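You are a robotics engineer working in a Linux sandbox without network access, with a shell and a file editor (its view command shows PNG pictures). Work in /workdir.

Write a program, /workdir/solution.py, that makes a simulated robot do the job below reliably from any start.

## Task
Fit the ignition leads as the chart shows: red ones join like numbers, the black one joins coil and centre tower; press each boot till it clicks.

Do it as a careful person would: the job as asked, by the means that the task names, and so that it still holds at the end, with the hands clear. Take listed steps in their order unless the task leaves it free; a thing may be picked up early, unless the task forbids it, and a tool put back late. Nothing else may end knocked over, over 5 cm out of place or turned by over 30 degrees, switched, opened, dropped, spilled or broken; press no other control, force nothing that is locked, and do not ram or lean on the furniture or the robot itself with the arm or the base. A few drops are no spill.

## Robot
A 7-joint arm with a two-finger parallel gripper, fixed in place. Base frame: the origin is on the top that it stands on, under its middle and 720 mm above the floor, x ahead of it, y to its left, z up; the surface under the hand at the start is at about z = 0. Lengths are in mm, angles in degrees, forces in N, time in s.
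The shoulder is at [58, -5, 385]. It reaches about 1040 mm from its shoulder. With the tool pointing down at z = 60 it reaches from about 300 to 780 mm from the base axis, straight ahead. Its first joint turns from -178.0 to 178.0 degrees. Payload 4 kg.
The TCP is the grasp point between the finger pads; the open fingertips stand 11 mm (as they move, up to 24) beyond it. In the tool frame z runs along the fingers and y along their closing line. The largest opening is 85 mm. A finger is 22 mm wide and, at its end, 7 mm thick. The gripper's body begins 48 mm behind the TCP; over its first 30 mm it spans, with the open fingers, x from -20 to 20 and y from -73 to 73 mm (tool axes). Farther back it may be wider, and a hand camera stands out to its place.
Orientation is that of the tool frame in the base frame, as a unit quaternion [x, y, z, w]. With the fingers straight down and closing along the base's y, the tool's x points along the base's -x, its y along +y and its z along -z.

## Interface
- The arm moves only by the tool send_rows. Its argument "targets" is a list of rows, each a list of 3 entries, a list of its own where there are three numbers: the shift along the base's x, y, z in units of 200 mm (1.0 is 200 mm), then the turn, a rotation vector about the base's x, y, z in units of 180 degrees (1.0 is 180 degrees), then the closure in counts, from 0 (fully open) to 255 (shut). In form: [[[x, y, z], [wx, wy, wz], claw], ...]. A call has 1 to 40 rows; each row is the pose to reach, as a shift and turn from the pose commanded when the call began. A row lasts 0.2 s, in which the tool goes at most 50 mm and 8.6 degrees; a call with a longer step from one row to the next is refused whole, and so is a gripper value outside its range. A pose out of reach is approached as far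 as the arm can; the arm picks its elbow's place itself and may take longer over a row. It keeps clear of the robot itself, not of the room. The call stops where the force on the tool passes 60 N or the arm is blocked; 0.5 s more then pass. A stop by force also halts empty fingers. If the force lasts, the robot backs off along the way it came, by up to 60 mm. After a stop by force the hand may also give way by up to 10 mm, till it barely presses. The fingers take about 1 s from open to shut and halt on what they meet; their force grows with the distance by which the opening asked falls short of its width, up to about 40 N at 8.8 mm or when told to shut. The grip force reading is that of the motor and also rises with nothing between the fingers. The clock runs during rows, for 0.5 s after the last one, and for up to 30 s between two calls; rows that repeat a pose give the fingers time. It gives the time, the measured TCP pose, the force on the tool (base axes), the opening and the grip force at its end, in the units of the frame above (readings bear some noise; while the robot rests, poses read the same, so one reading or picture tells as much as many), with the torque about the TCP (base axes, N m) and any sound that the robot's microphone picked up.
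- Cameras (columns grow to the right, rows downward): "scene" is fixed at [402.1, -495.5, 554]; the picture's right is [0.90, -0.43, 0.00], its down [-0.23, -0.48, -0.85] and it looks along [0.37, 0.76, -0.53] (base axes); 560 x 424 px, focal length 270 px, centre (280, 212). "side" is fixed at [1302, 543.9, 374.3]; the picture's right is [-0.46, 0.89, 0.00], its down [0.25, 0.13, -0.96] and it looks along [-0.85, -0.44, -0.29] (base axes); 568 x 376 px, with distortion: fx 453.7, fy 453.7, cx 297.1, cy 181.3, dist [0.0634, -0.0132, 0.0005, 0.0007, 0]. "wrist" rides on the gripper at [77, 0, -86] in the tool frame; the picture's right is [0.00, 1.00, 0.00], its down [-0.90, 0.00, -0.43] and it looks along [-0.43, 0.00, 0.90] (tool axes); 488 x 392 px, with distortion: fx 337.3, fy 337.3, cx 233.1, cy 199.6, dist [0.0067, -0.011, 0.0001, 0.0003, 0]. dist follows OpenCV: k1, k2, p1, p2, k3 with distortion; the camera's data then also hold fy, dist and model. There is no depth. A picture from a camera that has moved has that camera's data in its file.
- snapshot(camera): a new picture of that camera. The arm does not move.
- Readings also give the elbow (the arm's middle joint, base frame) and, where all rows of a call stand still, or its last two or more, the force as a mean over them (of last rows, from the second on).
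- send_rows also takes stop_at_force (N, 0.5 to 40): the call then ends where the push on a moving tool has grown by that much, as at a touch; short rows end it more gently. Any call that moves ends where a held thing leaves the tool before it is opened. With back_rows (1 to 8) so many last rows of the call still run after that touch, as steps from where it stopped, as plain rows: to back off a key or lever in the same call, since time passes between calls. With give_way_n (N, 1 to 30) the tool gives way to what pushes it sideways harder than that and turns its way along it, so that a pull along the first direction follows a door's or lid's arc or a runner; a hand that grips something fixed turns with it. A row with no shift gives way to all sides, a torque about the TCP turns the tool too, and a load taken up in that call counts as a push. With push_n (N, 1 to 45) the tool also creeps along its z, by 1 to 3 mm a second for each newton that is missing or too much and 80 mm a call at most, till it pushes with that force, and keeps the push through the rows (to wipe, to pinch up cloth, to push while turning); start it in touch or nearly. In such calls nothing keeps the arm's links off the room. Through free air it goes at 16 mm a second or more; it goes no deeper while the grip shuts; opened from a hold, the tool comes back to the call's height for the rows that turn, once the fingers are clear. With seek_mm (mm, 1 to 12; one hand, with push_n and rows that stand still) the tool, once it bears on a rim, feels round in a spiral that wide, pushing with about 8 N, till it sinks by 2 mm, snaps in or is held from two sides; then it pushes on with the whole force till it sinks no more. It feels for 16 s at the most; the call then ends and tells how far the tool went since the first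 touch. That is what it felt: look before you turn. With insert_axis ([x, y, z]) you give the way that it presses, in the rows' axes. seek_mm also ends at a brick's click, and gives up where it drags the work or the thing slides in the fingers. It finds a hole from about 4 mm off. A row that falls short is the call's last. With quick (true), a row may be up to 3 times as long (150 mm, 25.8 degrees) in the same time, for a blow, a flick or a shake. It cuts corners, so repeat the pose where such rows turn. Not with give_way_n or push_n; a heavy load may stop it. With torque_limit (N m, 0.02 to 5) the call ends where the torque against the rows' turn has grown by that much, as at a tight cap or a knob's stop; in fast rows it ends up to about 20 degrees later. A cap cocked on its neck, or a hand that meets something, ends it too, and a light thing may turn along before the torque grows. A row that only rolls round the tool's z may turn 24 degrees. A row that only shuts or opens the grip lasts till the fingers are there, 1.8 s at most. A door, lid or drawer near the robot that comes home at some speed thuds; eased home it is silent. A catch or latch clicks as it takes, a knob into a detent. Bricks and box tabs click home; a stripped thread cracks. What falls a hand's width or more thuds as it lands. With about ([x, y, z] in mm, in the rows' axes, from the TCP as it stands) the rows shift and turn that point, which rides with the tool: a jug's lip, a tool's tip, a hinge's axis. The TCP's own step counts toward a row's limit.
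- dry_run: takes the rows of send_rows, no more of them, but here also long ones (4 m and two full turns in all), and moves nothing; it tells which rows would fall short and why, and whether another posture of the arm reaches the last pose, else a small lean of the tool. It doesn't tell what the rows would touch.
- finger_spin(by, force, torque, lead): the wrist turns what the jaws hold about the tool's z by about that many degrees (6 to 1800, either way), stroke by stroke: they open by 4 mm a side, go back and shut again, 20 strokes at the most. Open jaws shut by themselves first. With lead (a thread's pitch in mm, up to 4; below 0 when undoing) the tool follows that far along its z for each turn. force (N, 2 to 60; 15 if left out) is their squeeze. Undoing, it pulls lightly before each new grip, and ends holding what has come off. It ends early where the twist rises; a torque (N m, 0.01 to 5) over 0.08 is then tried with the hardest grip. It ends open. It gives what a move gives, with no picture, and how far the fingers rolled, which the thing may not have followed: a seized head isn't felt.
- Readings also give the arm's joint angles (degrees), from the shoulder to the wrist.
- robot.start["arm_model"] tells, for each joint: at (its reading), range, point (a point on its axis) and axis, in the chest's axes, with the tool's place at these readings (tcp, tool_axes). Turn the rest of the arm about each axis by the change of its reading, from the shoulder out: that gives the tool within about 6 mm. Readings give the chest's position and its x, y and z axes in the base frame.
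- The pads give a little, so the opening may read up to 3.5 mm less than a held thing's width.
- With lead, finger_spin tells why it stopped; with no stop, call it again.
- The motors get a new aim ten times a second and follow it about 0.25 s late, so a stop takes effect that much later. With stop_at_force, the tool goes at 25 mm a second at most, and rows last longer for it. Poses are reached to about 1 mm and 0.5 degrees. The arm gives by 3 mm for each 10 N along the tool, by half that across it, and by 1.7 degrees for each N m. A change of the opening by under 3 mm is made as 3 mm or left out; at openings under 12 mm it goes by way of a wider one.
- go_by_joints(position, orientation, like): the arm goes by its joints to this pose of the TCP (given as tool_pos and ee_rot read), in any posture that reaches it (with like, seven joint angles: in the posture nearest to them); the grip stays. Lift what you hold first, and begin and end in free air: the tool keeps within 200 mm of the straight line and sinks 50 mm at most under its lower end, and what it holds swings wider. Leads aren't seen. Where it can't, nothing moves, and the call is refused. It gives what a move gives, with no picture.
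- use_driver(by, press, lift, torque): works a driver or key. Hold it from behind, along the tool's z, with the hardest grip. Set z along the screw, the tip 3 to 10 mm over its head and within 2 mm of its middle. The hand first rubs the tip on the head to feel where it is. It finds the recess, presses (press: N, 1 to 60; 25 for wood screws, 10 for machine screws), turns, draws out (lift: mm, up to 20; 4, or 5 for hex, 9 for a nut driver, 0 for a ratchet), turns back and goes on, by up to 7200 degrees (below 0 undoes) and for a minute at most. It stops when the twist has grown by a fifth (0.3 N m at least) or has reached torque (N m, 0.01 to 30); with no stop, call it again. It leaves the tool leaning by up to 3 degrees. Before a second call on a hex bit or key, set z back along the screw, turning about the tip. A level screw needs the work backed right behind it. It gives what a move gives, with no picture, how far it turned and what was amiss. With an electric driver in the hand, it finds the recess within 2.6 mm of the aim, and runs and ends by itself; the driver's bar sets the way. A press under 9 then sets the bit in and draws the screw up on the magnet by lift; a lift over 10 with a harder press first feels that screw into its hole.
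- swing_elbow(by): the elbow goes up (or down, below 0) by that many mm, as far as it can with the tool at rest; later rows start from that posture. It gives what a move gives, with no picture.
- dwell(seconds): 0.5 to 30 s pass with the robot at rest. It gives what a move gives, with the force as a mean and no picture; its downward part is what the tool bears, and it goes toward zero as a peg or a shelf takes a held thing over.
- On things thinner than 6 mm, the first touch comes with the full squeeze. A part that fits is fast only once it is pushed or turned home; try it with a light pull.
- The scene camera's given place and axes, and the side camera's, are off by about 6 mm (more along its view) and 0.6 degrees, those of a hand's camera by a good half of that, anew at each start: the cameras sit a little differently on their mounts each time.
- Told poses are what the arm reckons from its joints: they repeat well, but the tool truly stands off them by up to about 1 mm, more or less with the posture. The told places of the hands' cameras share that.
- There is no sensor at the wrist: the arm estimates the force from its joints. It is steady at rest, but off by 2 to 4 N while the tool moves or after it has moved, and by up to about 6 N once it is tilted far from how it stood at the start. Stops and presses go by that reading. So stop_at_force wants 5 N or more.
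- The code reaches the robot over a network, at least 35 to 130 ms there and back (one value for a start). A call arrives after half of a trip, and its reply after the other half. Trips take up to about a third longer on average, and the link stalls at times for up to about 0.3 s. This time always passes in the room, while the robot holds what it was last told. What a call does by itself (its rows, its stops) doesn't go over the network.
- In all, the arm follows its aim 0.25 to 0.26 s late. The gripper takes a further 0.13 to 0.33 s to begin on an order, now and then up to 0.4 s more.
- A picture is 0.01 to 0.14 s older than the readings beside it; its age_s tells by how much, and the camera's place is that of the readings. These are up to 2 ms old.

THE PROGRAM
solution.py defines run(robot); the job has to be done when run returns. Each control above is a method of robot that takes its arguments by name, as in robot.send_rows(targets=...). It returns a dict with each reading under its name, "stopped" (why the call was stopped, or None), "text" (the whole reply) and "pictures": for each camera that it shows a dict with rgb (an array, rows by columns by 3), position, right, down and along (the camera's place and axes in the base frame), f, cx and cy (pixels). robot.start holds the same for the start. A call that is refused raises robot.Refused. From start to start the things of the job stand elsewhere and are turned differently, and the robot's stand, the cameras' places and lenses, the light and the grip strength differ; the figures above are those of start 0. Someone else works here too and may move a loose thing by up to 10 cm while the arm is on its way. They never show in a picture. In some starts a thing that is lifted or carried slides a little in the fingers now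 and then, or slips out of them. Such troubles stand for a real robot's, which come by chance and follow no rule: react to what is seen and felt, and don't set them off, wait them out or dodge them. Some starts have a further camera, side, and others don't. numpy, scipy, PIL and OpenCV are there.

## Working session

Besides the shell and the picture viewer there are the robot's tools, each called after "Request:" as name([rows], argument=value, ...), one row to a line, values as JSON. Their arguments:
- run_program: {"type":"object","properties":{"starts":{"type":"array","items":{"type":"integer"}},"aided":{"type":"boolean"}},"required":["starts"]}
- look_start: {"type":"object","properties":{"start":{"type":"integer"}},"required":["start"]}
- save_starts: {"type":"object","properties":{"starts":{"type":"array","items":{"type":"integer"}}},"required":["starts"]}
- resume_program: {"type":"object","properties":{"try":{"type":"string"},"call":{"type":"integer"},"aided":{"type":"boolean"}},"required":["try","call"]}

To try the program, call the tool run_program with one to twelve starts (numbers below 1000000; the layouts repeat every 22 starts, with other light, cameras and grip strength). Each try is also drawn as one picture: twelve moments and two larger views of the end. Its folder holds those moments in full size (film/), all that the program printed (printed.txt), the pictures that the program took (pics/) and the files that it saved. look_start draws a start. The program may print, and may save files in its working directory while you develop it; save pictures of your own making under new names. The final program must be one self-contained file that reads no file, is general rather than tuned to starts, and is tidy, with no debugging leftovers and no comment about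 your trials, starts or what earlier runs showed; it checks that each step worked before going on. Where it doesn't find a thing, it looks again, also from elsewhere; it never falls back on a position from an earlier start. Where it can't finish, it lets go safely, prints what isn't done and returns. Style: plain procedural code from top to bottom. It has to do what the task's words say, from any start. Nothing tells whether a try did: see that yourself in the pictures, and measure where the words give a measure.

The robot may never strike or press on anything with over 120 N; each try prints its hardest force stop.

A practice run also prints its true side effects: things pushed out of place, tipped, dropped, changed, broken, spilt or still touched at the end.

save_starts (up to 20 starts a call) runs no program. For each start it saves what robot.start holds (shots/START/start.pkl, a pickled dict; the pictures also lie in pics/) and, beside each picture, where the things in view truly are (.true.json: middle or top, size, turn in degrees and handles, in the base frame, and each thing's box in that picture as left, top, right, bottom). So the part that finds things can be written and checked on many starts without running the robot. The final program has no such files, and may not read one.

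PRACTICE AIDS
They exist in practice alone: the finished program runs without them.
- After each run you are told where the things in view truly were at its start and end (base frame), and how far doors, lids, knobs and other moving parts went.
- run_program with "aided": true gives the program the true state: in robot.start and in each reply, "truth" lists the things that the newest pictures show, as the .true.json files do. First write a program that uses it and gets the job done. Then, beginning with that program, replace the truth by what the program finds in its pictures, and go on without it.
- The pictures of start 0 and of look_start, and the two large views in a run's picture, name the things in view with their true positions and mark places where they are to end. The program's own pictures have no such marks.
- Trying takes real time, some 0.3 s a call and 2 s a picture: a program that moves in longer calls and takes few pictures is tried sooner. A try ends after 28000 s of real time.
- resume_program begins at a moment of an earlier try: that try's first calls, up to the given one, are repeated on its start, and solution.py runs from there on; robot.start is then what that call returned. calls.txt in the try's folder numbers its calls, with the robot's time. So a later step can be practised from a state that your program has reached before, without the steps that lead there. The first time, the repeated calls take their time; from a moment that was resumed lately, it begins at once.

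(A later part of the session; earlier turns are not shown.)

Request:
run_program(starts=[0,1,2,4,6,7,10,11,12,15,19,20], aided=true)

```text
start 0: the program ran to its end; ended at 802 s after 518 calls; force stops 0; side effects: none; picture: runs/016_start0/film.png
truly, at the start (base frame, mm): red ignition lead middle [631.0, 135.0, 4.0]; red lead boot middle [459.0, -50.0, 8.0], turned 137.0 degrees; red lead boot middle [802.0, 319.0, 8.0], turned 137.0 degrees; red ignition lead middle [544.0, 94.0, 4.0]; red lead boot middle [370.0, -88.0, 8.0], turned 136.0 degrees; red lead boot middle [719.0, 276.0, 8.0], turned 136.0 degrees; red ignition lead middle [596.0, 233.0, 4.0]; red lead boot middle [427.0, 45.0, 8.0], turned 138.0 degrees; red lead boot middle [765.0, 420.0, 8.0], turned 138.0 degrees; red ignition lead middle [438.0, 142.0, 4.0]; red lead boot middle [245.0, -20.0, 8.0], turned 130.0 degrees; red lead boot middle [630.0, 305.0, 8.0], turned 130.0 degrees; black ignition lead middle [559.0, 271.0, 5.0]; black lead boot middle [439.0, 169.0, 8.0], turned 130.0 degrees; black lead boot middle [678.0, 372.0, 8.0], turned 130.0 degrees
truly, at the end (base frame, mm): red ignition lead middle [417.0, 316.0, 236.0]; red lead boot middle [382.0, 249.0, 99.0], turned 147.0 degrees; red lead boot middle [469.0, 370.0, 119.0], turned -166.0 degrees; red ignition lead middle [383.0, 245.0, 223.0]; red lead boot middle [280.0, 148.0, 101.0], turned 148.0 degrees; red lead boot middle [502.0, 337.0, 119.0], turned 23.0 degrees; red ignition lead middle [376.0, 272.0, 236.0]; red lead boot middle [331.0, 198.0, 100.0], turned 167.0 degrees; red lead boot middle [436.0, 337.0, 119.0], turned -134.0 degrees; red ignition lead middle [344.0,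 204.0, 217.0]; red lead boot middle [229.0, 97.0, 100.0], turned 102.0 degrees; red lead boot middle [469.0, 304.0, 119.0], turned -41.0 degrees; black ignition lead middle [405.0, 270.0, 180.0]; black lead boot middle [329.0, 178.0, 105.0], turned 165.0 degrees; black lead boot middle [469.0, 337.0, 127.0], turned -32.0 degrees
Not done: no boot is fitted on coil.
fitted 9 misses 7 time 802.0

start 1: the program ran to its end; ended at 706 s after 467 calls; force stops 0; side effects: none; picture: runs/016_start1/film.png
truly, at the start (base frame, mm): red ignition lead middle [556.0, -132.0, 4.0]; red lead boot middle [734.0, -311.0, 8.0], turned -135.0 degrees; red lead boot middle [378.0, 46.0, 8.0], turned -135.0 degrees; red ignition lead middle [592.0, -225.0, 4.0]; red lead boot middle [771.0, -401.0, 8.0], turned -134.0 degrees; red lead boot middle [411.0, -49.0, 8.0], turned -134.0 degrees; red ignition lead middle [463.0, -135.0, 4.0]; red lead boot middle [638.0, -317.0, 8.0], turned -136.0 degrees; red lead boot middle [288.0, 46.0, 8.0], turned -136.0 degrees; red ignition lead middle [526.0, -256.0, 4.0]; red lead boot middle [701.0, -437.0, 8.0], turned -136.0 degrees; red lead boot middle [350.0, -75.0, 8.0], turned -136.0 degrees; black ignition lead middle [368.0, -162.0, 5.0]; black lead boot middle [480.0, -273.0, 8.0], turned -135.0 degrees; black lead boot middle [257.0, -52.0, 8.0], turned -135.0 degrees; lead chart middle [261.0, -522.0, 133.0], turned 136.0 degrees
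truly, at the end (base frame, mm): red ignition lead middle [358.0, -324.0, 237.0]; red lead boot middle [423.0, -361.0, 99.0], turned -123.0 degrees; red lead boot middle [302.0, -273.0, 119.0], turned -15.0 degrees; red ignition lead middle [402.0, -365.0, 236.0]; red lead boot middle [474.0, -412.0, 99.0], turned -112.0 degrees; red lead boot middle [335.0, -306.0, 119.0], turned -15.0 degrees; red ignition lead middle [469.0, -397.0, 215.0]; red lead boot middle [575.0, -513.0, 99.0], turned -92.0 degrees; red lead boot middle [368.0, -273.0, 120.0], turned -13.0 degrees; red ignition lead middle [426.0, -357.0, 221.0]; red lead boot middle [524.0, -463.0, 99.0], turned -103.0 degrees; red lead boot middle [335.0, -240.0, 119.0], turned -8.0 degrees; black ignition lead middle [268.0, -222.0, 206.0]; black lead boot middle [233.0, -170.0, 135.0], turned -40.0 degrees; black lead boot middle [334.0, -273.0, 127.0], turned -1.0 degrees
All five leads are fitted.
fitted 10 misses 1 time 706.1

start 2: the program ran to its end; ended at 718 s after 462 calls; force stops 0; side effects: none; picture: runs/016_start2/film.png
truly, at the start (base frame, mm): red ignition lead middle [577.0, -151.0, 4.0]; red lead boot middle [757.0, -327.0, 8.0], turned -134.0 degrees; red lead boot middle [397.0, 26.0, 8.0], turned -134.0 degrees; red ignition lead middle [574.0, -244.0, 6.0]; red lead boot middle [684.0, -464.0, 23.0], turned -142.0 degrees; red lead boot middle [414.0, -51.0, 8.0], turned -137.0 degrees; red ignition lead middle [435.0, -186.0, 10.0]; red lead boot middle [611.0, -366.0, 9.0], turned 52.0 degrees; red lead boot middle [271.0, 4.0, 8.0], turned -140.0 degrees; red ignition lead middle [530.0, -295.0, 4.0]; red lead boot middle [700.0, -482.0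, 8.0], turned -138.0 degrees; red lead boot middle [358.0, -112.0, 8.0], turned -137.0 degrees; black ignition lead middle [376.0, -175.0, 5.0]; black lead boot middle [489.0, -285.0, 8.0], turned -134.0 degrees; black lead boot middle [263.0, -66.0, 8.0], turned -134.0 degrees; lead chart middle [246.0, -480.0, 133.0], turned 136.0 degrees
truly, at the end (base frame, mm): red ignition lead middle [356.0, -326.0, 237.0]; red lead boot middle [423.0, -361.0, 99.0], turned -123.0 degrees; red lead boot middle [302.0, -273.0, 119.0], turned -39.0 degrees; red ignition lead middle [397.0, -365.0, 236.0]; red lead boot middle [474.0, -411.0, 100.0], turned -154.0 degrees; red lead boot middle [335.0, -306.0, 119.0], turned -39.0 degrees; red ignition lead middle [428.0, -356.0, 221.0]; red lead boot middle [525.0, -463.0, 99.0], turned -110.0 degrees; red lead boot middle [336.0, -240.0, 119.0], turned 36.0 degrees; red ignition lead middle [470.0, -399.0, 216.0]; red lead boot middle [575.0, -513.0, 99.0], turned -93.0 degrees; red lead boot middle [368.0, -274.0, 119.0], turned 8.0 degrees; black ignition lead middle [279.0, -225.0, 210.0]; black lead boot middle [233.0, -170.0, 135.0], turned -106.0 degrees; black lead boot middle [334.0, -273.0, 128.0], turned 100.0 degrees
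All five leads are fitted.
fitted 10 misses 1 time 717.9

start 4: the program ran to its end; ended at 692 s after 459 calls; force stops 0; side effects: none; picture: runs/016_start4/film.png
truly, at the start (base frame, mm): red ignition lead middle [578.0, -82.0, 4.0]; red lead boot middle [761.0, -256.0, 8.0], turned -133.0 degrees; red lead boot middle [395.0, 90.0, 8.0], turned -133.0 degrees; red ignition lead middle [658.0, -289.0, 5.0]; red lead boot middle [805.0, -491.0, 9.0], turned -134.0 degrees; red lead boot middle [537.0, -69.0, 9.0], turned -150.0 degrees; red ignition lead middle [535.0, -144.0, 7.0]; red lead boot middle [731.0, -298.0, 9.0], turned -126.0 degrees; red lead boot middle [374.0, 48.0, 8.0], turned -147.0 degrees; red ignition lead middle [570.0, -271.0, 4.0]; red lead boot middle [736.0, -460.0, 8.0], turned -139.0 degrees; red lead boot middle [403.0, -81.0, 8.0], turned -139.0 degrees; black ignition lead middle [391.0, -109.0, 5.0]; black lead boot middle [493.0, -229.0, 8.0], turned -139.0 degrees; black lead boot middle [289.0, 10.0, 8.0], turned -139.0 degrees; lead chart middle [300.0, -474.0, 133.0], turned 129.0 degrees
truly, at the end (base frame, mm): red ignition lead middle [392.0, -291.0, 237.0]; red lead boot middle [458.0, -325.0, 99.0], turned -111.0 degrees; red lead boot middle [337.0, -238.0, 119.0], turned -6.0 degrees; red ignition lead middle [507.0, -365.0, 216.0]; red lead boot middle [611.0, -478.0, 99.0], turned -93.0 degrees; red lead boot middle [403.0, -238.0, 119.0], turned 114.0 degrees; red ignition lead middle [436.0, -331.0, 236.0]; red lead boot middle [509.0, -376.0, 99.0], turned -102.0 degrees; red lead boot middle [370.0, -271.0, 119.0], turned -26.0 degrees; red ignition lead middle [462.0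, -321.0, 221.0]; red lead boot middle [560.0, -427.0, 99.0], turned -103.0 degrees; red lead boot middle [371.0, -205.0, 119.0], turned 21.0 degrees; black ignition lead middle [320.0, -190.0, 211.0]; black lead boot middle [370.0, -238.0, 127.0], turned -100.0 degrees; black lead boot middle [268.0, -135.0, 135.0], turned 120.0 degrees
All five leads are fitted.
fitted 10 misses 1 time 691.5

start 6: the program ran to its end; ended at 639 s after 439 calls; force stops 0; side effects: none; picture: runs/016_start6/film.png
truly, at the start (base frame, mm): red ignition lead middle [627.0, 158.0, 4.0]; red lead boot middle [465.0, -36.0, 8.0], turned 140.0 degrees; red lead boot middle [789.0, 351.0, 8.0], turned 140.0 degrees; red ignition lead middle [525.0, 68.0, 4.0]; red lead boot middle [357.0, -120.0, 8.0], turned 138.0 degrees; red lead boot middle [692.0, 257.0, 8.0], turned 138.0 degrees; red ignition lead middle [613.0, 272.0, 4.0]; red lead boot middle [450.0, 80.0, 8.0], turned 140.0 degrees; red lead boot middle [777.0, 464.0, 8.0], turned 140.0 degrees; red ignition lead middle [437.0, 100.0, 4.0]; red lead boot middle [268.0, -88.0, 8.0], turned 138.0 degrees; red lead boot middle [605.0, 287.0, 8.0], turned 138.0 degrees; black ignition lead middle [579.0, 301.0, 5.0]; black lead boot middle [470.0, 188.0, 8.0], turned 136.0 degrees; black lead boot middle [688.0, 414.0, 8.0], turned 136.0 degrees; lead chart middle [334.0, 509.0, 133.0], turned 51.0 degrees
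truly, at the end (base frame, mm): red ignition lead middle [387.0, 247.0, 221.0]; red lead boot middle [280.0, 147.0, 99.0], turned 157.0 degrees; red lead boot middle [502.0, 337.0, 119.0], turned -125.0 degrees; red ignition lead middle [417.0, 317.0, 237.0]; red lead boot middle [382.0, 249.0, 99.0], turned 137.0 degrees; red lead boot middle [469.0, 371.0, 119.0], turned -93.0 degrees; red ignition lead middle [344.0, 204.0, 216.0]; red lead boot middle [229.0, 96.0, 100.0], turned 158.0 degrees; red lead boot middle [469.0, 304.0, 119.0], turned -77.0 degrees; red ignition lead middle [378.0, 269.0, 237.0]; red lead boot middle [331.0, 198.0, 100.0], turned 157.0 degrees; red lead boot middle [436.0, 336.0, 119.0], turned -109.0 degrees; black ignition lead middle [518.0, 394.0, 209.0]; black lead boot middle [572.0, 439.0, 135.0], turned -176.0 degrees; black lead boot middle [469.0, 337.0, 127.0], turned -22.0 degrees
All five leads are fitted.
fitted 10 misses 0 time 638.9

start 7: the program ran to its end; ended at 691 s after 464 calls; force stops 0; side effects: none; picture: runs/016_start7/film.png
truly, at the start (base frame, mm): red ignition lead middle [488.0, -59.0, 5.0]; red lead boot middle [665.0, -235.0, 8.0], turned 39.0 degrees; red lead boot middle [280.0, 81.0, 9.0], turned -119.0 degrees; red ignition lead middle [559.0, -205.0, 4.0]; red lead boot middle [721.0, -390.0, 8.0], turned -153.0 degrees; red lead boot middle [347.0, -76.0, 8.0], turned -113.0 degrees; red ignition lead middle [506.0, -150.0, 8.0]; red lead boot middle [658.0, -351.0, 8.0], turned -141.0 degrees; red lead boot middle [362.0, 57.0, 10.0], turned -153.0 degrees; red ignition lead middle [531.0, -275.0, 4.0]; red lead boot middle [715.0, -446.0, 8.0], turned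 -133.0 degrees; red lead boot middle [346.0, -103.0, 8.0], turned -133.0 degrees; black ignition lead middle [379.0, -182.0, 5.0]; black lead boot middle [494.0, -289.0, 8.0], turned -133.0 degrees; black lead boot middle [265.0, -75.0, 8.0], turned -133.0 degrees
truly, at the end (base frame, mm): red ignition lead middle [469.0, -395.0, 216.0]; red lead boot middle [576.0, -513.0, 100.0], turned -137.0 degrees; red lead boot middle [368.0, -273.0, 119.0], turned 12.0 degrees; red ignition lead middle [399.0, -367.0, 236.0]; red lead boot middle [473.0, -412.0, 99.0], turned -113.0 degrees; red lead boot middle [335.0, -306.0, 119.0], turned -2.0 degrees; red ignition lead middle [354.0, -325.0, 237.0]; red lead boot middle [423.0, -361.0, 99.0], turned -123.0 degrees; red lead boot middle [302.0, -273.0, 119.0], turned -62.0 degrees; red ignition lead middle [426.0, -357.0, 221.0]; red lead boot middle [524.0, -463.0, 99.0], turned -103.0 degrees; red lead boot middle [335.0, -240.0, 119.0], turned 18.0 degrees; black ignition lead middle [285.0, -224.0, 210.0]; black lead boot middle [335.0, -273.0, 127.0], turned -111.0 degrees; black lead boot middle [233.0, -170.0, 135.0], turned 156.0 degrees
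All five leads are fitted.
fitted 10 misses 1 time 691.3

start 10: the program ran to its end; ended at 770 s after 508 calls; force stops 0; side effects: none; picture: runs/016_start10/film.png
truly, at the start (base frame, mm): red ignition lead middle [617.0, 152.0, 4.0]; red lead boot middle [448.0, -35.0, 8.0], turned 138.0 degrees; red lead boot middle [787.0, 338.0, 8.0], turned 138.0 degrees; red ignition lead middle [423.0, 73.0, 4.0]; red lead boot middle [200.0, -43.0, 8.0], turned 113.0 degrees; red lead boot middle [635.0, 209.0, 8.0], turned 125.0 degrees; red ignition lead middle [583.0, 239.0, 6.0]; red lead boot middle [437.0, 34.0, 10.0], turned 134.0 degrees; red lead boot middle [729.0, 444.0, 8.0], turned 142.0 degrees; red ignition lead middle [465.0, 150.0, 7.0]; red lead boot middle [257.0, 8.0, 9.0], turned -50.0 degrees; red lead boot middle [678.0, 284.0, 9.0], turned 117.0 degrees; black ignition lead middle [549.0, 272.0, 5.0]; black lead boot middle [439.0, 160.0, 8.0], turned 136.0 degrees; black lead boot middle [659.0, 385.0, 8.0], turned 136.0 degrees; lead chart middle [285.0, 456.0, 133.0], turned 50.0 degrees
truly, at the end (base frame, mm): red ignition lead middle [417.0, 317.0, 237.0]; red lead boot middle [382.0, 249.0, 99.0], turned 147.0 degrees; red lead boot middle [469.0, 370.0, 119.0], turned -106.0 degrees; red ignition lead middle [387.0, 247.0, 221.0]; red lead boot middle [280.0, 147.0, 99.0], turned 148.0 degrees; red lead boot middle [502.0, 337.0, 119.0], turned -98.0 degrees; red ignition lead middle [374.0, 273.0, 236.0]; red lead boot middle [330.0, 198.0, 100.0], turned 158.0 degrees; red lead boot middle [437.0, 337.0, 119.0], turned -129.0 degrees; red ignition lead middle [349.0, 197.0, 217.0]; red lead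 boot middle [229.0, 97.0, 100.0], turned -30.0 degrees; red lead boot middle [469.0, 304.0, 119.0], turned 92.0 degrees; black ignition lead middle [520.0, 391.0, 210.0]; black lead boot middle [572.0, 439.0, 135.0], turned -159.0 degrees; black lead boot middle [469.0, 337.0, 127.0], turned -33.0 degrees
All five leads are fitted.
fitted 10 misses 3 time 769.8

start 11: the program ran to its end; ended at 631 s after 433 calls; force stops 0; side effects: none; picture: runs/016_start11/film.png
truly, at the start (base frame, mm): red ignition lead middle [657.0, 180.0, 4.0]; red lead boot middle [494.0, -12.0, 8.0], turned 140.0 degrees; red lead boot middle [820.0, 372.0, 8.0], turned 140.0 degrees; red ignition lead middle [530.0, 106.0, 4.0]; red lead boot middle [354.0, -74.0, 8.0], turned 136.0 degrees; red lead boot middle [706.0, 286.0, 8.0], turned 136.0 degrees; red ignition lead middle [588.0, 214.0, 4.0]; red lead boot middle [420.0, 26.0, 8.0], turned 138.0 degrees; red lead boot middle [756.0, 402.0, 8.0], turned 138.0 degrees; red ignition lead middle [451.0, 107.0, 4.0]; red lead boot middle [271.0, -69.0, 8.0], turned 134.0 degrees; red lead boot middle [624.0, 290.0, 8.0], turned 140.0 degrees; black ignition lead middle [563.0, 283.0, 5.0]; black lead boot middle [461.0, 164.0, 8.0], turned 139.0 degrees; black lead boot middle [666.0, 402.0, 8.0], turned 139.0 degrees; lead chart middle [299.0, 417.0, 133.0], turned 46.0 degrees
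truly, at the end (base frame, mm): red ignition lead middle [386.0, 248.0, 221.0]; red lead boot middle [280.0, 147.0, 99.0], turned 128.0 degrees; red lead boot middle [502.0, 337.0, 119.0], turned -88.0 degrees; red ignition lead middle [425.0, 371.0, 196.0]; red lead boot middle [470.0, 370.0, 119.0], turned -174.0 degrees; red lead boot middle [382.0, 250.0, 100.0], turned -11.0 degrees; red ignition lead middle [345.0, 204.0, 215.0]; red lead boot middle [229.0, 96.0, 99.0], turned 157.0 degrees; red lead boot middle [469.0, 304.0, 119.0], turned -101.0 degrees; red ignition lead middle [377.0, 270.0, 236.0]; red lead boot middle [331.0, 198.0, 99.0], turned 137.0 degrees; red lead boot middle [436.0, 336.0, 119.0], turned -97.0 degrees; black ignition lead middle [518.0, 392.0, 209.0]; black lead boot middle [572.0, 439.0, 135.0], turned -171.0 degrees; black lead boot middle [469.0, 337.0, 127.0], turned -22.0 degrees
All five leads are fitted.
fitted 10 misses 0 time 630.5

start 12: the program ran to its end; ended at 670 s after 461 calls; force stops 0; side effects: none; picture: runs/016_start12/film.png
truly, at the start (base frame, mm): red ignition lead middle [398.0, 132.0, 4.0]; red lead boot middle [649.0, 155.0, 8.0], turned -85.0 degrees; red lead boot middle [147.0, 109.0, 8.0], turned -88.0 degrees; red ignition lead middle [531.0, 63.0, 11.0]; red lead boot middle [776.0, 106.0, 8.0], turned 90.0 degrees; red lead boot middle [300.0, -32.0, 18.0], turned -64.0 degrees; red ignition lead middle [484.0, 79.0, 4.0]; red lead boot middle [736.0, 75.0, 8.0], turned -91.0 degrees; red lead boot middle [232.0, 83.0, 8.0], turned -91.0 degrees; red ignition lead middle [651.0, 2.0, 4.0]; red lead boot middle [901.0, -27.0, 8.0], turned -96.0 degrees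; red lead boot middle [400.0, 28.0, 8.0], turned -95.0 degrees; black ignition lead middle [407.0, -38.0, 10.0]; black lead boot middle [562.0, -61.0, 16.0], turned 83.0 degrees; black lead boot middle [251.0, -18.0, 8.0], turned -97.0 degrees
truly, at the end (base frame, mm): red ignition lead middle [612.0, -100.0, 215.0]; red lead boot middle [770.0, -106.0, 99.0], turned -58.0 degrees; red lead boot middle [453.0, -83.0, 119.0], turned 37.0 degrees; red ignition lead middle [464.0, -156.0, 223.0]; red lead boot middle [407.0, -129.0, 119.0], turned -108.0 degrees; red lead boot middle [554.0, -107.0, 99.0], turned -135.0 degrees; red ignition lead middle [542.0, -126.0, 236.0]; red lead boot middle [626.0, -106.0, 99.0], turned -68.0 degrees; red lead boot middle [453.0, -129.0, 119.0], turned 6.0 degrees; red ignition lead middle [554.0, -102.0, 222.0]; red lead boot middle [698.0, -106.0, 99.0], turned -66.0 degrees; red lead boot middle [407.0, -83.0, 119.0], turned 48.0 degrees; black ignition lead middle [356.0, -109.0, 210.0]; black lead boot middle [285.0, -106.0, 135.0], turned 122.0 degrees; black lead boot middle [429.0, -106.0, 127.0], turned 63.0 degrees
All five leads are fitted.
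fitted 10 misses 1 time 669.5

start 15: the program ran to its end; ended at 659 s after 432 calls; force stops 0; side effects: none; picture: runs/016_start15/film.png
truly, at the start (base frame, mm): red ignition lead middle [607.0, 147.0, 4.0]; red lead boot middle [438.0, -40.0, 8.0], turned 138.0 degrees; red lead boot middle [776.0, 334.0, 8.0], turned 138.0 degrees; red ignition lead middle [447.0, 83.0, 4.0]; red lead boot middle [241.0, -63.0, 8.0], turned 125.0 degrees; red lead boot middle [653.0, 228.0, 8.0], turned 125.0 degrees; red ignition lead middle [586.0, 272.0, 11.0]; red lead boot middle [540.0, 28.0, 9.0], turned 1.0 degrees; red lead boot middle [692.0, 497.0, 9.0], turned 146.0 degrees; red ignition lead middle [542.0, 214.0, 4.0]; red lead boot middle [357.0, 45.0, 8.0], turned 141.0 degrees; red lead boot middle [738.0, 372.0, 8.0], turned 132.0 degrees; black ignition lead middle [560.0, 266.0, 5.0]; black lead boot middle [441.0, 164.0, 8.0], turned 134.0 degrees; black lead boot middle [689.0, 355.0, 8.0], turned 122.0 degrees; lead chart middle [282.0, 422.0, 133.0], turned 49.0 degrees
truly, at the end (base frame, mm): red ignition lead middle [376.0, 274.0, 237.0]; red lead boot middle [331.0, 198.0, 100.0], turned 118.0 degrees; red lead boot middle [436.0, 337.0, 119.0], turned -83.0 degrees; red ignition lead middle [345.0, 204.0, 217.0]; red lead boot middle [229.0, 97.0, 99.0], turned 112.0 degrees; red lead boot middle [469.0, 304.0, 119.0], turned -43.0 degrees; red ignition lead middle [413.0, 316.0, 237.0]; red lead boot middle [381.0, 249.0, 99.0], turned 88.0 degrees; red lead boot middle [469.0, 370.0, 119.0], turned -27.0 degrees; red ignition lead middle [384.0, 244.0, 221.0]; red lead boot middle [280.0, 147.0, 99.0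], turned -167.0 degrees; red lead boot middle [502.0, 337.0, 119.0], turned -22.0 degrees; black ignition lead middle [518.0, 399.0, 208.0]; black lead boot middle [572.0, 439.0, 135.0], turned -177.0 degrees; black lead boot middle [469.0, 338.0, 127.0], turned -33.0 degrees
All five leads are fitted.
fitted 10 misses 0 time 659.3

start 19: the program ran to its end; ended at 746 s after 459 calls; force stops 0; side effects: none; picture: runs/016_start19/film.png
truly, at the start (base frame, mm): red ignition lead middle [553.0, -181.0, 4.0]; red lead boot middle [730.0, -360.0, 8.0], turned -135.0 degrees; red lead boot middle [375.0, -1.0, 8.0], turned -135.0 degrees; red ignition lead middle [573.0, -291.0, 4.0]; red lead boot middle [745.0, -476.0, 8.0], turned -137.0 degrees; red lead boot middle [407.0, -102.0, 8.0], turned -141.0 degrees; red ignition lead middle [356.0, -186.0, 7.0]; red lead boot middle [570.0, -320.0, 8.0], turned 61.0 degrees; red lead boot middle [146.0, -47.0, 9.0], turned -127.0 degrees; red ignition lead middle [449.0, -217.0, 4.0]; red lead boot middle [579.0, -432.0, 8.0], turned -145.0 degrees; red lead boot middle [310.0, -7.0, 8.0], turned -140.0 degrees; black ignition lead middle [393.0, -261.0, 5.0]; black lead boot middle [506.0, -371.0, 8.0], turned -135.0 degrees; black lead boot middle [278.0, -154.0, 8.0], turned -132.0 degrees; lead chart middle [208.0, -532.0, 133.0], turned 133.0 degrees
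truly, at the end (base frame, mm): red ignition lead middle [321.0, -361.0, 237.0]; red lead boot middle [387.0, -396.0, 99.0], turned -121.0 degrees; red lead boot middle [267.0, -308.0, 119.0], turned -17.0 degrees; red ignition lead middle [363.0, -403.0, 236.0]; red lead boot middle [438.0, -447.0, 99.0], turned -112.0 degrees; red lead boot middle [300.0, -341.0, 119.0], turned -52.0 degrees; red ignition lead middle [391.0, -393.0, 223.0]; red lead boot middle [489.0, -498.0, 99.0], turned 167.0 degrees; red lead boot middle [300.0, -276.0, 119.0], turned 100.0 degrees; red ignition lead middle [434.0, -433.0, 215.0]; red lead boot middle [540.0, -549.0, 99.0], turned -92.0 degrees; red lead boot middle [333.0, -309.0, 119.0], turned -36.0 degrees; black ignition lead middle [242.0, -261.0, 210.0]; black lead boot middle [299.0, -308.0, 127.0], turned -90.0 degrees; black lead boot middle [197.0, -206.0, 135.0], turned 80.0 degrees
All five leads are fitted.
fitted 10 misses 1 time 745.6

start 20: the program ran to its end; ended at 954 s after 610 calls; force stops 0; side effects: none; picture: runs/016_start20/film.png
truly, at the start (base frame, mm): red ignition lead middle [553.0, 20.0, -9.0]; red lead boot middle [739.0, -16.0, -137.0], turned -35.0 degrees; red lead boot middle [324.0, 94.0, 8.0], turned 66.0 degrees; red ignition lead middle [721.0, -224.0, 8.0]; red lead boot middle [885.0, -415.0, 8.0], turned -136.0 degrees; red lead boot middle [594.0, -11.0, 24.0], turned -146.0 degrees; red ignition lead middle [616.0, -99.0, 4.0]; red lead boot middle [811.0, -258.0, 8.0], turned -128.0 degrees; red lead boot middle [422.0, 62.0, 8.0], turned -130.0 degrees; red ignition lead middle [625.0, -227.0, 4.0]; red lead boot middle [804.0, -404.0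, 8.0], turned -135.0 degrees; red lead boot middle [446.0, -49.0, 8.0], turned -135.0 degrees; black ignition lead middle [459.0, -104.0, 5.0]; black lead boot middle [560.0, -225.0, 8.0], turned -140.0 degrees; black lead boot middle [358.0, 16.0, 8.0], turned -140.0 degrees
truly, at the end (base frame, mm): red ignition lead middle [481.0, -333.0, 153.0]; red lead boot middle [600.0, -492.0, 21.0], turned -22.0 degrees; red lead boot middle [373.0, -203.0, 119.0], turned -17.0 degrees; red ignition lead middle [546.0, -325.0, 217.0]; red lead boot middle [646.0, -443.0, 99.0], turned 92.0 degrees; red lead boot middle [439.0, -203.0, 120.0], turned 147.0 degrees; red ignition lead middle [503.0, -287.0, 221.0]; red lead boot middle [595.0, -391.0, 99.0], turned -24.0 degrees; red lead boot middle [406.0, -169.0, 119.0], turned 97.0 degrees; red ignition lead middle [474.0, -293.0, 236.0]; red lead boot middle [545.0, -341.0, 99.0], turned -113.0 degrees; red lead boot middle [406.0, -235.0, 119.0], turned -18.0 degrees; black ignition lead middle [475.0, -266.0, 175.0]; black lead boot middle [565.0, -338.0, 92.0], turned -126.0 degrees; black lead boot middle [406.0, -202.0, 127.0], turned 88.0 degrees
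Not done: no boot is fitted on plug 4, coil.
fitted 8 misses 14 time 953.5
```

```bash
cd /workdir && grep -v "^        " runs/016_start0/dev.txt | cut -c1-210 | tail -60; grep -A2 "read_scene" runs/016_start0/dev.txt | tail -60 | cut -c1-160
```

```text
 358.3 plan_fit [pic 53, cpu 0.3] coil mouth [-221.   -3.   40.] slant 55 roll 7 depth 6.5 open 30 head 80 trail 180 e0 long 0 grasp 39.2 cost 51.9
 375.4 look_closely [pic 56, cpu 0.3] False score 0.46 moved [0. 0. 0.] open 30 err [ -9.9  -4.3 -41. ] tilt 17 true 41
 378.2 put_back [pic 56, cpu 0.0] 
 390.2 read_scene [pic 60, cpu 2.6] scene 7 high 4419
 390.2 plan_fit [pic 60, cpu 0.5] coil mouth [-218.   19.   34.] slant 25 roll 9 depth 4.5 open 30 head 70 trail 180 e0 long 0 grasp 485.3 cost 1139.2
 404.9 read_scene [pic 63, cpu 5.0] scene 8 high 10315
 404.9 plan_fit [pic 63, cpu 0.5] coil mouth [-192.    7.   50.] slant 55 roll -22 depth 4.5 open 30 head 80 trail 180 e0 long 0 grasp 19.0 cost 110.5
 419.6 is_bare [pic 67, cpu 0.0] plug 3 None
 419.6 read_scene [pic 67, cpu 3.0] scene 9 high 3565
 419.6 plan_fit [pic 67, cpu 0.0] None
 433.7 read_scene [pic 70, cpu 4.8] scene 10 high 10943
 433.7 plan_fit [pic 70, cpu 0.2] coil mouth [-194.   20.   37.] slant 55 roll -5 depth 6.5 open 30 head 80 trail 180 e0 long 0 grasp 258.6 cost 521.5
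 447.9 read_scene [pic 74, cpu 3.4] scene 11 high 3594
 447.9 plan_fit [pic 74, cpu 0.2] coil mouth [-240.   -8.   65.] slant 45 roll 35 depth 6.5 open 30 head 80 trail 180 e0 long 0 grasp 12.6 cost 17.9
 462.1 read_scene [pic 77, cpu 5.1] scene 12 high 8009
 462.1 plan_fit [pic 77, cpu 0.0] None
 477.6 read_scene [pic 81, cpu 3.6] scene 13 high 4156
 477.6 plan_fit [pic 81, cpu 0.5] coil mouth [-221.   19.   36.] slant 35 roll -0 depth 4.5 open 30 head 70 trail 180 e0 long 1 grasp 91.8 cost 369.8
 491.5 read_scene [pic 84, cpu 5.0] scene 14 high 11256
 491.5 plan_fit [pic 84, cpu 0.0] None
 505.8 read_scene [pic 88, cpu 2.6] scene 15 high 4230
 505.8 plan_fit [pic 88, cpu 0.5] coil mouth [-219.   12.   33.] slant 45 roll 14 depth 4.5 open 30 head 30 trail 180 e0 long 1 grasp 840.4 cost 1551.8
 520.0 read_scene [pic 91, cpu 5.3] scene 16 high 11519
 520.0 plan_fit [pic 91, cpu 0.5] coil mouth [-219.    5.   33.] slant 35 roll -8 depth 6.5 open 30 head 70 trail 180 e0 long 0 grasp 463.4 cost 1067.8
 536.8 is_bare [pic 95, cpu 0.0] plug 3 None
 536.8 read_scene [pic 95, cpu 2.9] scene 17 high 3189
 536.8 plan_fit [pic 95, cpu 0.0] None
 550.8 read_scene [pic 98, cpu 6.0] scene 18 high 12026
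 550.8 plan_fit [pic 98, cpu 0.3] coil mouth [-195.   21.   38.] slant 55 roll 6 depth 4.5 open 30 head 80 trail 180 e0 long 0 grasp 57.0 cost 384.9
 566.8 is_bare [pic 102, cpu 0.0] plug 3 None
 566.8 read_scene [pic 102, cpu 3.1] scene 19 high 2462
 566.8 plan_fit [pic 102, cpu 0.4] tower 2 mouth [ 158. -208.    8.] slant 45 roll 0 depth 6.5 open 30 head 90 trail -154 e0 long 0 grasp 0.0 cost 0.4
 583.1 look_closely [pic 105, cpu 0.4] True score 0.93 moved [0.2 0.2 0. ] open 30 err [ 0.1 -0.8  0.5] tilt 90 true 91
 588.0 take [pic 105, cpu 0.0] True w 16.4 miss [-0.3 -0.   0.3] held [ 9.4 -0.  33.7] 45.0
 598.3   above [pic 106]  w 16.9 true-model centre [2.2 0.9 0.3] tilt 1
 608.5 press [pic 106, cpu 0.0] home 3.0:0,0,1 5.7:0,3,3 8.0:0,3,5 11.6:0,0,6 12.7:-1,0,11 17.4:-1,0,12*
 629.4 read_scene [pic 110, cpu 2.5] scene 20 high 2783
 629.4 plan_fit [pic 110, cpu 0.1] plug 2 mouth [-320. -202.    7.] slant 35 roll 19 depth 6.5 open 30 head 60 trail -4 e0 long 0 grasp 1.2 cost 5.5
 643.2 look_closely [pic 113, cpu 0.4] True score 0.95 moved [ 2.2  0.1 -0.1] open 30 err [-0.4 -0.5  0.7] tilt 54 true 54
 648.1 take [pic 113, cpu 0.0] True w 17.9 miss [ 0.3 -0.  -0.3] held [12.4  0.  32. ] 35.1
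 655.2   above [pic 114]  w 17.9 true-model centre [-1.1 -0.1  0.4] tilt 1
 665.6 press [pic 114, cpu 0.0] home 3.0:1,0,1 6.8:2,0,2 9.8:3,0,4 13.7:2,0,6 15.0:2,-2,11 19.1:1,-1,11*
 685.2 is_bare [pic 118, cpu 0.0] plug 3 None
 685.2 is_bare [pic 118, cpu 0.0] plug 2 None
 685.2 read_scene [pic 118, cpu 1.9] scene 21 high 3162
 685.2 plan_fit [pic 118, cpu 0.3] plug 1 mouth [-436.  -84.    8.] slant 45 roll 12 depth 4.5 open 30 head 90 trail -15 e0 long 0 grasp 3.2 cost 3.7
 699.0 look_closely [pic 121, cpu 0.3] True score 0.95 moved [ 2.4 -0.2  0. ] open 30 err [-0.3  0.2  0.5] tilt 90 true 90
 703.9 take [pic 121, cpu 0.0] True w 17.7 miss [-0.  -0.4 -0.7] held [ 7.7  0.  36.1] 45.1
 716.0   above [pic 122]  w 17.7 true-model centre [-0.3  0.9 -0.4] tilt 0
 726.0 press [pic 122, cpu 0.0] home 3.4:0,0,0 7.4:1,1,0 9.9:1,0,3 13.5:1,0,4 15.3:2,0,11 19.6:1,0,9*
 746.4 is_bare [pic 126, cpu 0.0] plug 3 None
 746.4 is_bare [pic 126, cpu 0.0] plug 1 None
 746.4 is_bare [pic 126, cpu 0.0] plug 2 None
 746.4 read_scene [pic 126, cpu 1.4] scene 22 high 3280
 746.4 plan_fit [pic 126, cpu 0.2] tower 1 mouth [  23. -119.    6.] slant 45 roll -18 depth 6.5 open 30 head 90 trail 175 e0 long 0 grasp 0.2 cost 0.7
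 759.9 look_closely [pic 129, cpu 0.3] True score 0.94 moved [0.4 0.2 0. ] open 30 err [-0.2 -0.  -0.1] tilt 49 true 49
 764.5 take [pic 129, cpu 0.0] True w 17.9 miss [-0.3 -0.4 -1.4] held [ 9.6  0.  35. ] 45.0
 772.1   above [pic 130]  w 17.9 true-model centre [ 1.7  0.5 -0.3] tilt 1
 781.9 press [pic 130, cpu 0.0] home 3.0:0,1,0 6.3:0,2,2 9.0:1,1,5 12.1:0,1,5 13.3:0,0,11 18.3:0,0,11*
 800.4 is_bare [pic 133, cpu 0.0] plug 3 None
--
 404.9 read_scene [pic 63, cpu 5.0] scene 8 high 10315
        red -0  0.93 [ 117. -130.    8.] z0.00 |  0.92 [-436.  -85.    8.] z0.00
        red 14  0.95 [ 158. -208.    8.] z0.00 |  0.95 [-396. -223.    8.] z0.00
--
 419.6 read_scene [pic 67, cpu 3.0] scene 9 high 3565
        red -9  0.96 [-435.  -84.    8.] z0.00 |  0.95 [ 117. -130.    8.] z0.00
        red -8  0.96 [-396. -223.    8.] z0.00 |  0.94 [ 157. -208.    8.] z0.00
--
 433.7 read_scene [pic 70, cpu 4.8] scene 10 high 10943
        red 1  0.94 [ 117. -130.    8.] z0.00 |  0.91 [-436.  -85.    8.] z0.00
        red 11  0.96 [-396. -223.    8.] z0.00 |  0.94 [ 157. -208.    8.] z0.00
--
 447.9 read_scene [pic 74, cpu 3.4] scene 11 high 3594
        red -4  0.96 [-436.  -84.    8.] z0.00 |  0.92 [ 117. -130.    8.] z0.00
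        red -4  0.95 [-396. -223.    8.] z0.00 |  0.93 [ 158. -208.    8.] z0.00
--
 462.1 read_scene [pic 77, cpu 5.1] scene 12 high 8009
        red 9  0.90 [-436.  -85.    8.] z0.00 |  0.90 [ 117. -130.    8.] z0.00
        red 17  0.95 [-396. -223.    8.] z0.00 |  0.92 [ 158. -208.    8.] z0.00
--
 477.6 read_scene [pic 81, cpu 3.6] scene 13 high 4156
        red -5  0.94 [-435.  -84.    8.] z0.00 |  0.94 [ 117. -130.    8.] z0.00
        red -3  0.94 [ 158. -208.    8.] z0.00 |  0.94 [-396. -223.    8.] z0.00
--
 491.5 read_scene [pic 84, cpu 5.0] scene 14 high 11256
        red 3  0.92 [ 117. -130.    8.] z0.00 |  0.91 [-435.  -85.    8.] z0.00
        red 17  0.94 [ 158. -208.    8.] z0.00 |  0.94 [-396. -223.    8.] z0.00
--
 505.8 read_scene [pic 88, cpu 2.6] scene 15 high 4230
        red -2  0.95 [-397. -223.    8.] z0.00 |  0.91 [ 158. -208.    8.] z0.00
        red -1  0.95 [-435.  -84.    8.] z0.00 |  0.91 [ 117. -130.    8.] z0.00
--
 520.0 read_scene [pic 91, cpu 5.3] scene 16 high 11519
        red 6  0.92 [-436.  -85.    8.] z0.00 |  0.90 [ 117. -130.    8.] z0.00
        red 18  0.95 [-397. -223.    8.] z0.00 |  0.91 [ 158. -208.    8.] z0.00
--
 536.8 read_scene [pic 95, cpu 2.9] scene 17 high 3189
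        red -6  0.97 [-436.  -84.    8.] z0.00 |  0.93 [ 117. -130.    8.] z0.00
        red -5  0.96 [-396. -223.    8.] z0.00 |  0.93 [ 157. -208.    8.] z0.00
--
 550.8 read_scene [pic 98, cpu 6.0] scene 18 high 12026
        red 0  0.93 [ 117. -130.    8.] z0.00 |  0.92 [-436.  -85.    8.] z0.00
        red 15  0.96 [-396. -223.    8.] z0.00 |  0.93 [ 157. -208.    8.] z0.00
--
 566.8 read_scene [pic 102, cpu 3.1] scene 19 high 2462
        red -8  0.95 [ 158. -208.    8.] z0.00 |  0.95 [-396. -223.    8.] z0.00
        red -8  0.95 [-436.  -84.    8.] z0.00 |  0.95 [ 117. -130.    8.] z0.00
--
 629.4 read_scene [pic 110, cpu 2.5] scene 20 high 2783
        red -356 tower 2 0.80 [ 23. -23.  94.] z-1.00 |  0.93 [-320. -202.    7.] z-0.58
        red 0  0.95 [-436.  -84.    8.] z0.00 |  0.91 [ 117. -130.    8.] z0.00
--
 685.2 read_scene [pic 118, cpu 1.9] scene 21 high 3162
        red -5  0.96 [-436.  -84.    8.] z0.00 |  0.93 [ 117. -130.    8.] z0.00
        black -281 centre tower 0.80 [  0.   0. 102.] z-1.00 |  0.48 [-227.   -1.   64.] z-0.90
--
 746.4 read_scene [pic 126, cpu 1.4] scene 22 high 3280
        red -344 plug 1 0.80 [-340.   -0.   75.] z-1.00 |  0.96 [  23. -119.    6.] z-0.66
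        black -193 centre tower 0.80 [  0.   0. 102.] z-1.00 |  0.54 [-216.   20.   35.] z-0.70
```

```bash
cd /workdir && for s in 1 2 4 6 7 10 11 12 15 19; do echo == $s; grep -E " ! |False|beside|stuck|draw_aside|is_bare|None" runs/016_start$s/dev.txt | cut -c1-200; done
```

```text
== 1
 306.9   ! None ['out of reach, approached as far as the arm can: row 5 (row 5: joint 2, 7 at its end (1 is at the shoulder); short by 5.0 mm and 6.0 degrees)'] [ 1.8  0.  -0.5] [  28.8  125.9  143.8 
 307.7   ! None ['out of reach, approached as far as the arm can: row 1 (row 1: joint 2, 7 at its end (1 is at the shoulder); short by 12.0 mm and 0.0 degrees)'] [-1.5 -2.4 -0.3] [  28.6  126.   146.2
 308.5   ! None ['out of reach, approached as far as the arm can: row 1 (row 1: joint 2, 7 at its end (1 is at the shoulder); short by 4.0 mm and 3.0 degrees)'] [-0.6 -1.9 -1.7] [  28.6  125.8  146.2 
 309.9   ! None ['heard: thud'] [-0.4 -2.  -1.5] [  28.6  125.8  146.2  108.7  -74.2  114.3 -175.3] [   6.6 -111.9  190.9]
 312.4   ! None ['out of reach, approached as far as the arm can: row 2 (row 2: joint 6, 7 at its end (1 is at the shoulder); short by 17.0 mm and 5.0 degrees)'] [ 0.7 -0.2 -2.3] [  29.8  110.8  149.8
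 470.9 is_bare [pic 64, cpu 0.0] coil None
 531.5 is_bare [pic 72, cpu 0.0] plug 2 None
 531.5 is_bare [pic 72, cpu 0.0] coil None
 586.7 is_bare [pic 80, cpu 0.0] plug 2 None
 586.7 is_bare [pic 80, cpu 0.0] coil None
 647.8 is_bare [pic 88, cpu 0.0] plug 2 None
 647.8 is_bare [pic 88, cpu 0.0] coil None
 647.8 is_bare [pic 88, cpu 0.0] plug 1 None
 704.5 is_bare [pic 95, cpu 0.0] coil None
 704.5 is_bare [pic 95, cpu 0.0] plug 1 None
== 2
 415.9 is_bare [pic 57, cpu 0.0] coil None
 439.8 draw_aside [pic 60, cpu 0.0] [-0. -1. -0.]
 440.8 take [pic 60, cpu 0.0] False w 20.7 miss [ 3.6 -1.4 -3.8] held [ 8.8 -0.  34.2] 45.4
 458.2 is_bare [pic 64, cpu 0.0] coil None
 510.8   ! None ['out of reach, approached as far as the arm can: row 3 (row 3: joint 4 at its end (1 is at the shoulder); short by 8.0 mm and 0.0 degrees)'] [1.3 0.8 0. ] [-10.8  96.8  61.4   2.1  -0
 527.2 is_bare [pic 72, cpu 0.0] plug 2 None
 527.2 is_bare [pic 72, cpu 0.0] coil None
 549.4 draw_aside [pic 75, cpu 0.0] [0.4 0.9 0. ]
 592.7 is_bare [pic 80, cpu 0.0] plug 2 None
 592.7 is_bare [pic 80, cpu 0.0] coil None
 657.5 is_bare [pic 88, cpu 0.0] plug 2 None
 657.5 is_bare [pic 88, cpu 0.0] coil None
 657.5 is_bare [pic 88, cpu 0.0] plug 1 None
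 716.1 is_bare [pic 95, cpu 0.0] coil None
 716.1 is_bare [pic 95, cpu 0.0] plug 1 None
== 4
 415.0 is_bare [pic 57, cpu 0.0] coil None
 463.7   ! None ['out of reach, approached as far as the arm can: row 3 (row 3: joint 4 at its end (1 is at the shoulder); short by 18.0 mm and 0.0 degrees)'] [-0.9 -1.1 -1.4] [-10.3  92.2  67.4   2.2
 479.2 is_bare [pic 65, cpu 0.0] coil None
 479.2 is_bare [pic 65, cpu 0.0] plug 2 None
 502.2   ! stopped in row 4: the held thing left the tool; the commanded pose is now the measured one [] [-0.8 -1.1 -1.2] [ 36.3  61.9  57.2 100.7 -14.4  58.7  77.4] [  38.6 -107.3  164.2]
 520.0 is_bare [pic 72, cpu 0.0] coil None
 520.0 is_bare [pic 72, cpu 0.0] plug 2 None
 576.3 is_bare [pic 80, cpu 0.0] coil None
 576.3 is_bare [pic 80, cpu 0.0] plug 2 None
 633.0 is_bare [pic 87, cpu 0.0] coil None
 633.0 is_bare [pic 87, cpu 0.0] plug 2 None
 690.0 is_bare [pic 94, cpu 0.0] coil None
== 6
 120.1 draw_aside [pic 21, cpu 0.0] [ 0.7  0.7 -0. ]
 132.8 press [pic 22, cpu 0.0] beside -4.9:-2,-4,13
 405.9 is_bare [pic 58, cpu 0.0] coil None
 462.9 is_bare [pic 66, cpu 0.0] coil None
 462.9 is_bare [pic 66, cpu 0.0] plug 2 None
 522.7 is_bare [pic 74, cpu 0.0] coil None
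 522.7 is_bare [pic 74, cpu 0.0] plug 2 None
 581.6 is_bare [pic 82, cpu 0.0] coil None
 581.6 is_bare [pic 82, cpu 0.0] plug 2 None
 581.6 is_bare [pic 82, cpu 0.0] plug 1 None
 636.6 is_bare [pic 89, cpu 0.0] coil None
== 7
 386.5   ! stopped in row 10: the held thing left the tool; the commanded pose is now the measured one [] [ 1.5 -0.9  0.4] [25.3 59.1 37.9 96.3 12.1 61.9 32.4] [  12.2 -130.   172. ]
 459.7 is_bare [pic 65, cpu 0.0] coil None
 520.8 is_bare [pic 73, cpu 0.0] coil None
 520.8 is_bare [pic 73, cpu 0.0] plug 2 None
 576.0 is_bare [pic 81, cpu 0.0] coil None
 576.0 is_bare [pic 81, cpu 0.0] plug 2 None
 635.3 is_bare [pic 89, cpu 0.0] plug 1 None
 635.3 is_bare [pic 89, cpu 0.0] coil None
 635.3 is_bare [pic 89, cpu 0.0] plug 2 None
 689.8 is_bare [pic 96, cpu 0.0] coil None
== 10
 125.9   ! stopped in row 5: the held thing left the tool; the commanded pose is now the measured one [] [1.9 2.4 0.9] [ 12.9  73.6   7.   45.  -51.   62.  -12.3] [ 175.9 -204.7  109.1]
 392.4 is_bare [pic 56, cpu 0.0] plug 3 None
 412.1 take [pic 59, cpu 0.0] False w 8.8 miss [-0.2  0.3 -0.2] held [12.7 -0.  31.6] 35.4
 486.9 is_bare [pic 71, cpu 0.0] coil None
 549.6 is_bare [pic 79, cpu 0.0] coil None
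 549.6 is_bare [pic 79, cpu 0.0] plug 2 None
 610.0 is_bare [pic 87, cpu 0.0] coil None
 610.0 is_bare [pic 87, cpu 0.0] plug 2 None
 671.8 is_bare [pic 95, cpu 0.0] coil None
 671.8 is_bare [pic 95, cpu 0.0] plug 2 None
 671.8 is_bare [pic 95, cpu 0.0] plug 1 None
 695.7   ! stopped in row 5: the held thing left the tool; the commanded pose is now the measured one [] [2.5 0.5 1.3] [ 16.5  61.   14.7  66.9 -43.3  83.8 -25.1] [ -16.5 -111.1  161. ]
 712.8 is_bare [pic 102, cpu 0.0] coil None
 712.8 is_bare [pic 102, cpu 0.0] plug 2 None
 712.8 is_bare [pic 102, cpu 0.0] plug 1 None
 768.1 is_bare [pic 109, cpu 0.0] coil None
== 11
 401.9 is_bare [pic 57, cpu 0.0] coil None
 460.0 is_bare [pic 65, cpu 0.0] coil None
 460.0 is_bare [pic 65, cpu 0.0] plug 2 None
 517.4 is_bare [pic 73, cpu 0.0] coil None
 517.4 is_bare [pic 73, cpu 0.0] plug 2 None
 575.3 is_bare [pic 81, cpu 0.0] coil None
 575.3 is_bare [pic 81, cpu 0.0] plug 1 None
 575.3 is_bare [pic 81, cpu 0.0] plug 2 None
 628.9 is_bare [pic 88, cpu 0.0] coil None
 628.9 is_bare [pic 88, cpu 0.0] plug 1 None
== 12
 339.9 plan_fit [pic 52, cpu 0.0] None
 352.1 plan_fit [pic 55, cpu 0.0] None
 432.1 is_bare [pic 70, cpu 0.0] coil None
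 495.4 is_bare [pic 78, cpu 0.0] coil None
 551.5 is_bare [pic 86, cpu 0.0] centre tower None
 551.5 is_bare [pic 86, cpu 0.0] coil None
 614.1 is_bare [pic 94, cpu 0.0] centre tower None
 614.1 is_bare [pic 94, cpu 0.0] coil None
 667.9 is_bare [pic 101, cpu 0.0] coil None
== 15
 417.2 is_bare [pic 57, cpu 0.0] coil None
 481.0 is_bare [pic 65, cpu 0.0] coil None
 537.4 is_bare [pic 73, cpu 0.0] coil None
 537.4 is_bare [pic 73, cpu 0.0] plug 2 None
 600.6 is_bare [pic 81, cpu 0.0] coil None
 600.6 is_bare [pic 81, cpu 0.0] plug 2 None
 600.6 is_bare [pic 81, cpu 0.0] plug 1 None
 657.6 is_bare [pic 88, cpu 0.0] coil None
 657.6 is_bare [pic 88, cpu 0.0] plug 1 None
== 19
 389.5 is_bare [pic 49, cpu 0.0] plug 3 None
 451.9 is_bare [pic 57, cpu 0.0] coil None
 472.4   ! stopped in row 5: the held thing left the tool; the commanded pose is now the measured one [] [ 1.   0.7 -0.5] [ -2.7  63.5  54.8  92.9 -75.9  48.9  60.1] [-195.7 -183.    95.8]
 492.8 is_bare [pic 64, cpu 0.0] coil None
 558.8 is_bare [pic 72, cpu 0.0] coil None
 617.1 is_bare [pic 79, cpu 0.0] coil None
 684.1 is_bare [pic 87, cpu 0.0] coil None
 743.7 is_bare [pic 94, cpu 0.0] coil None
```

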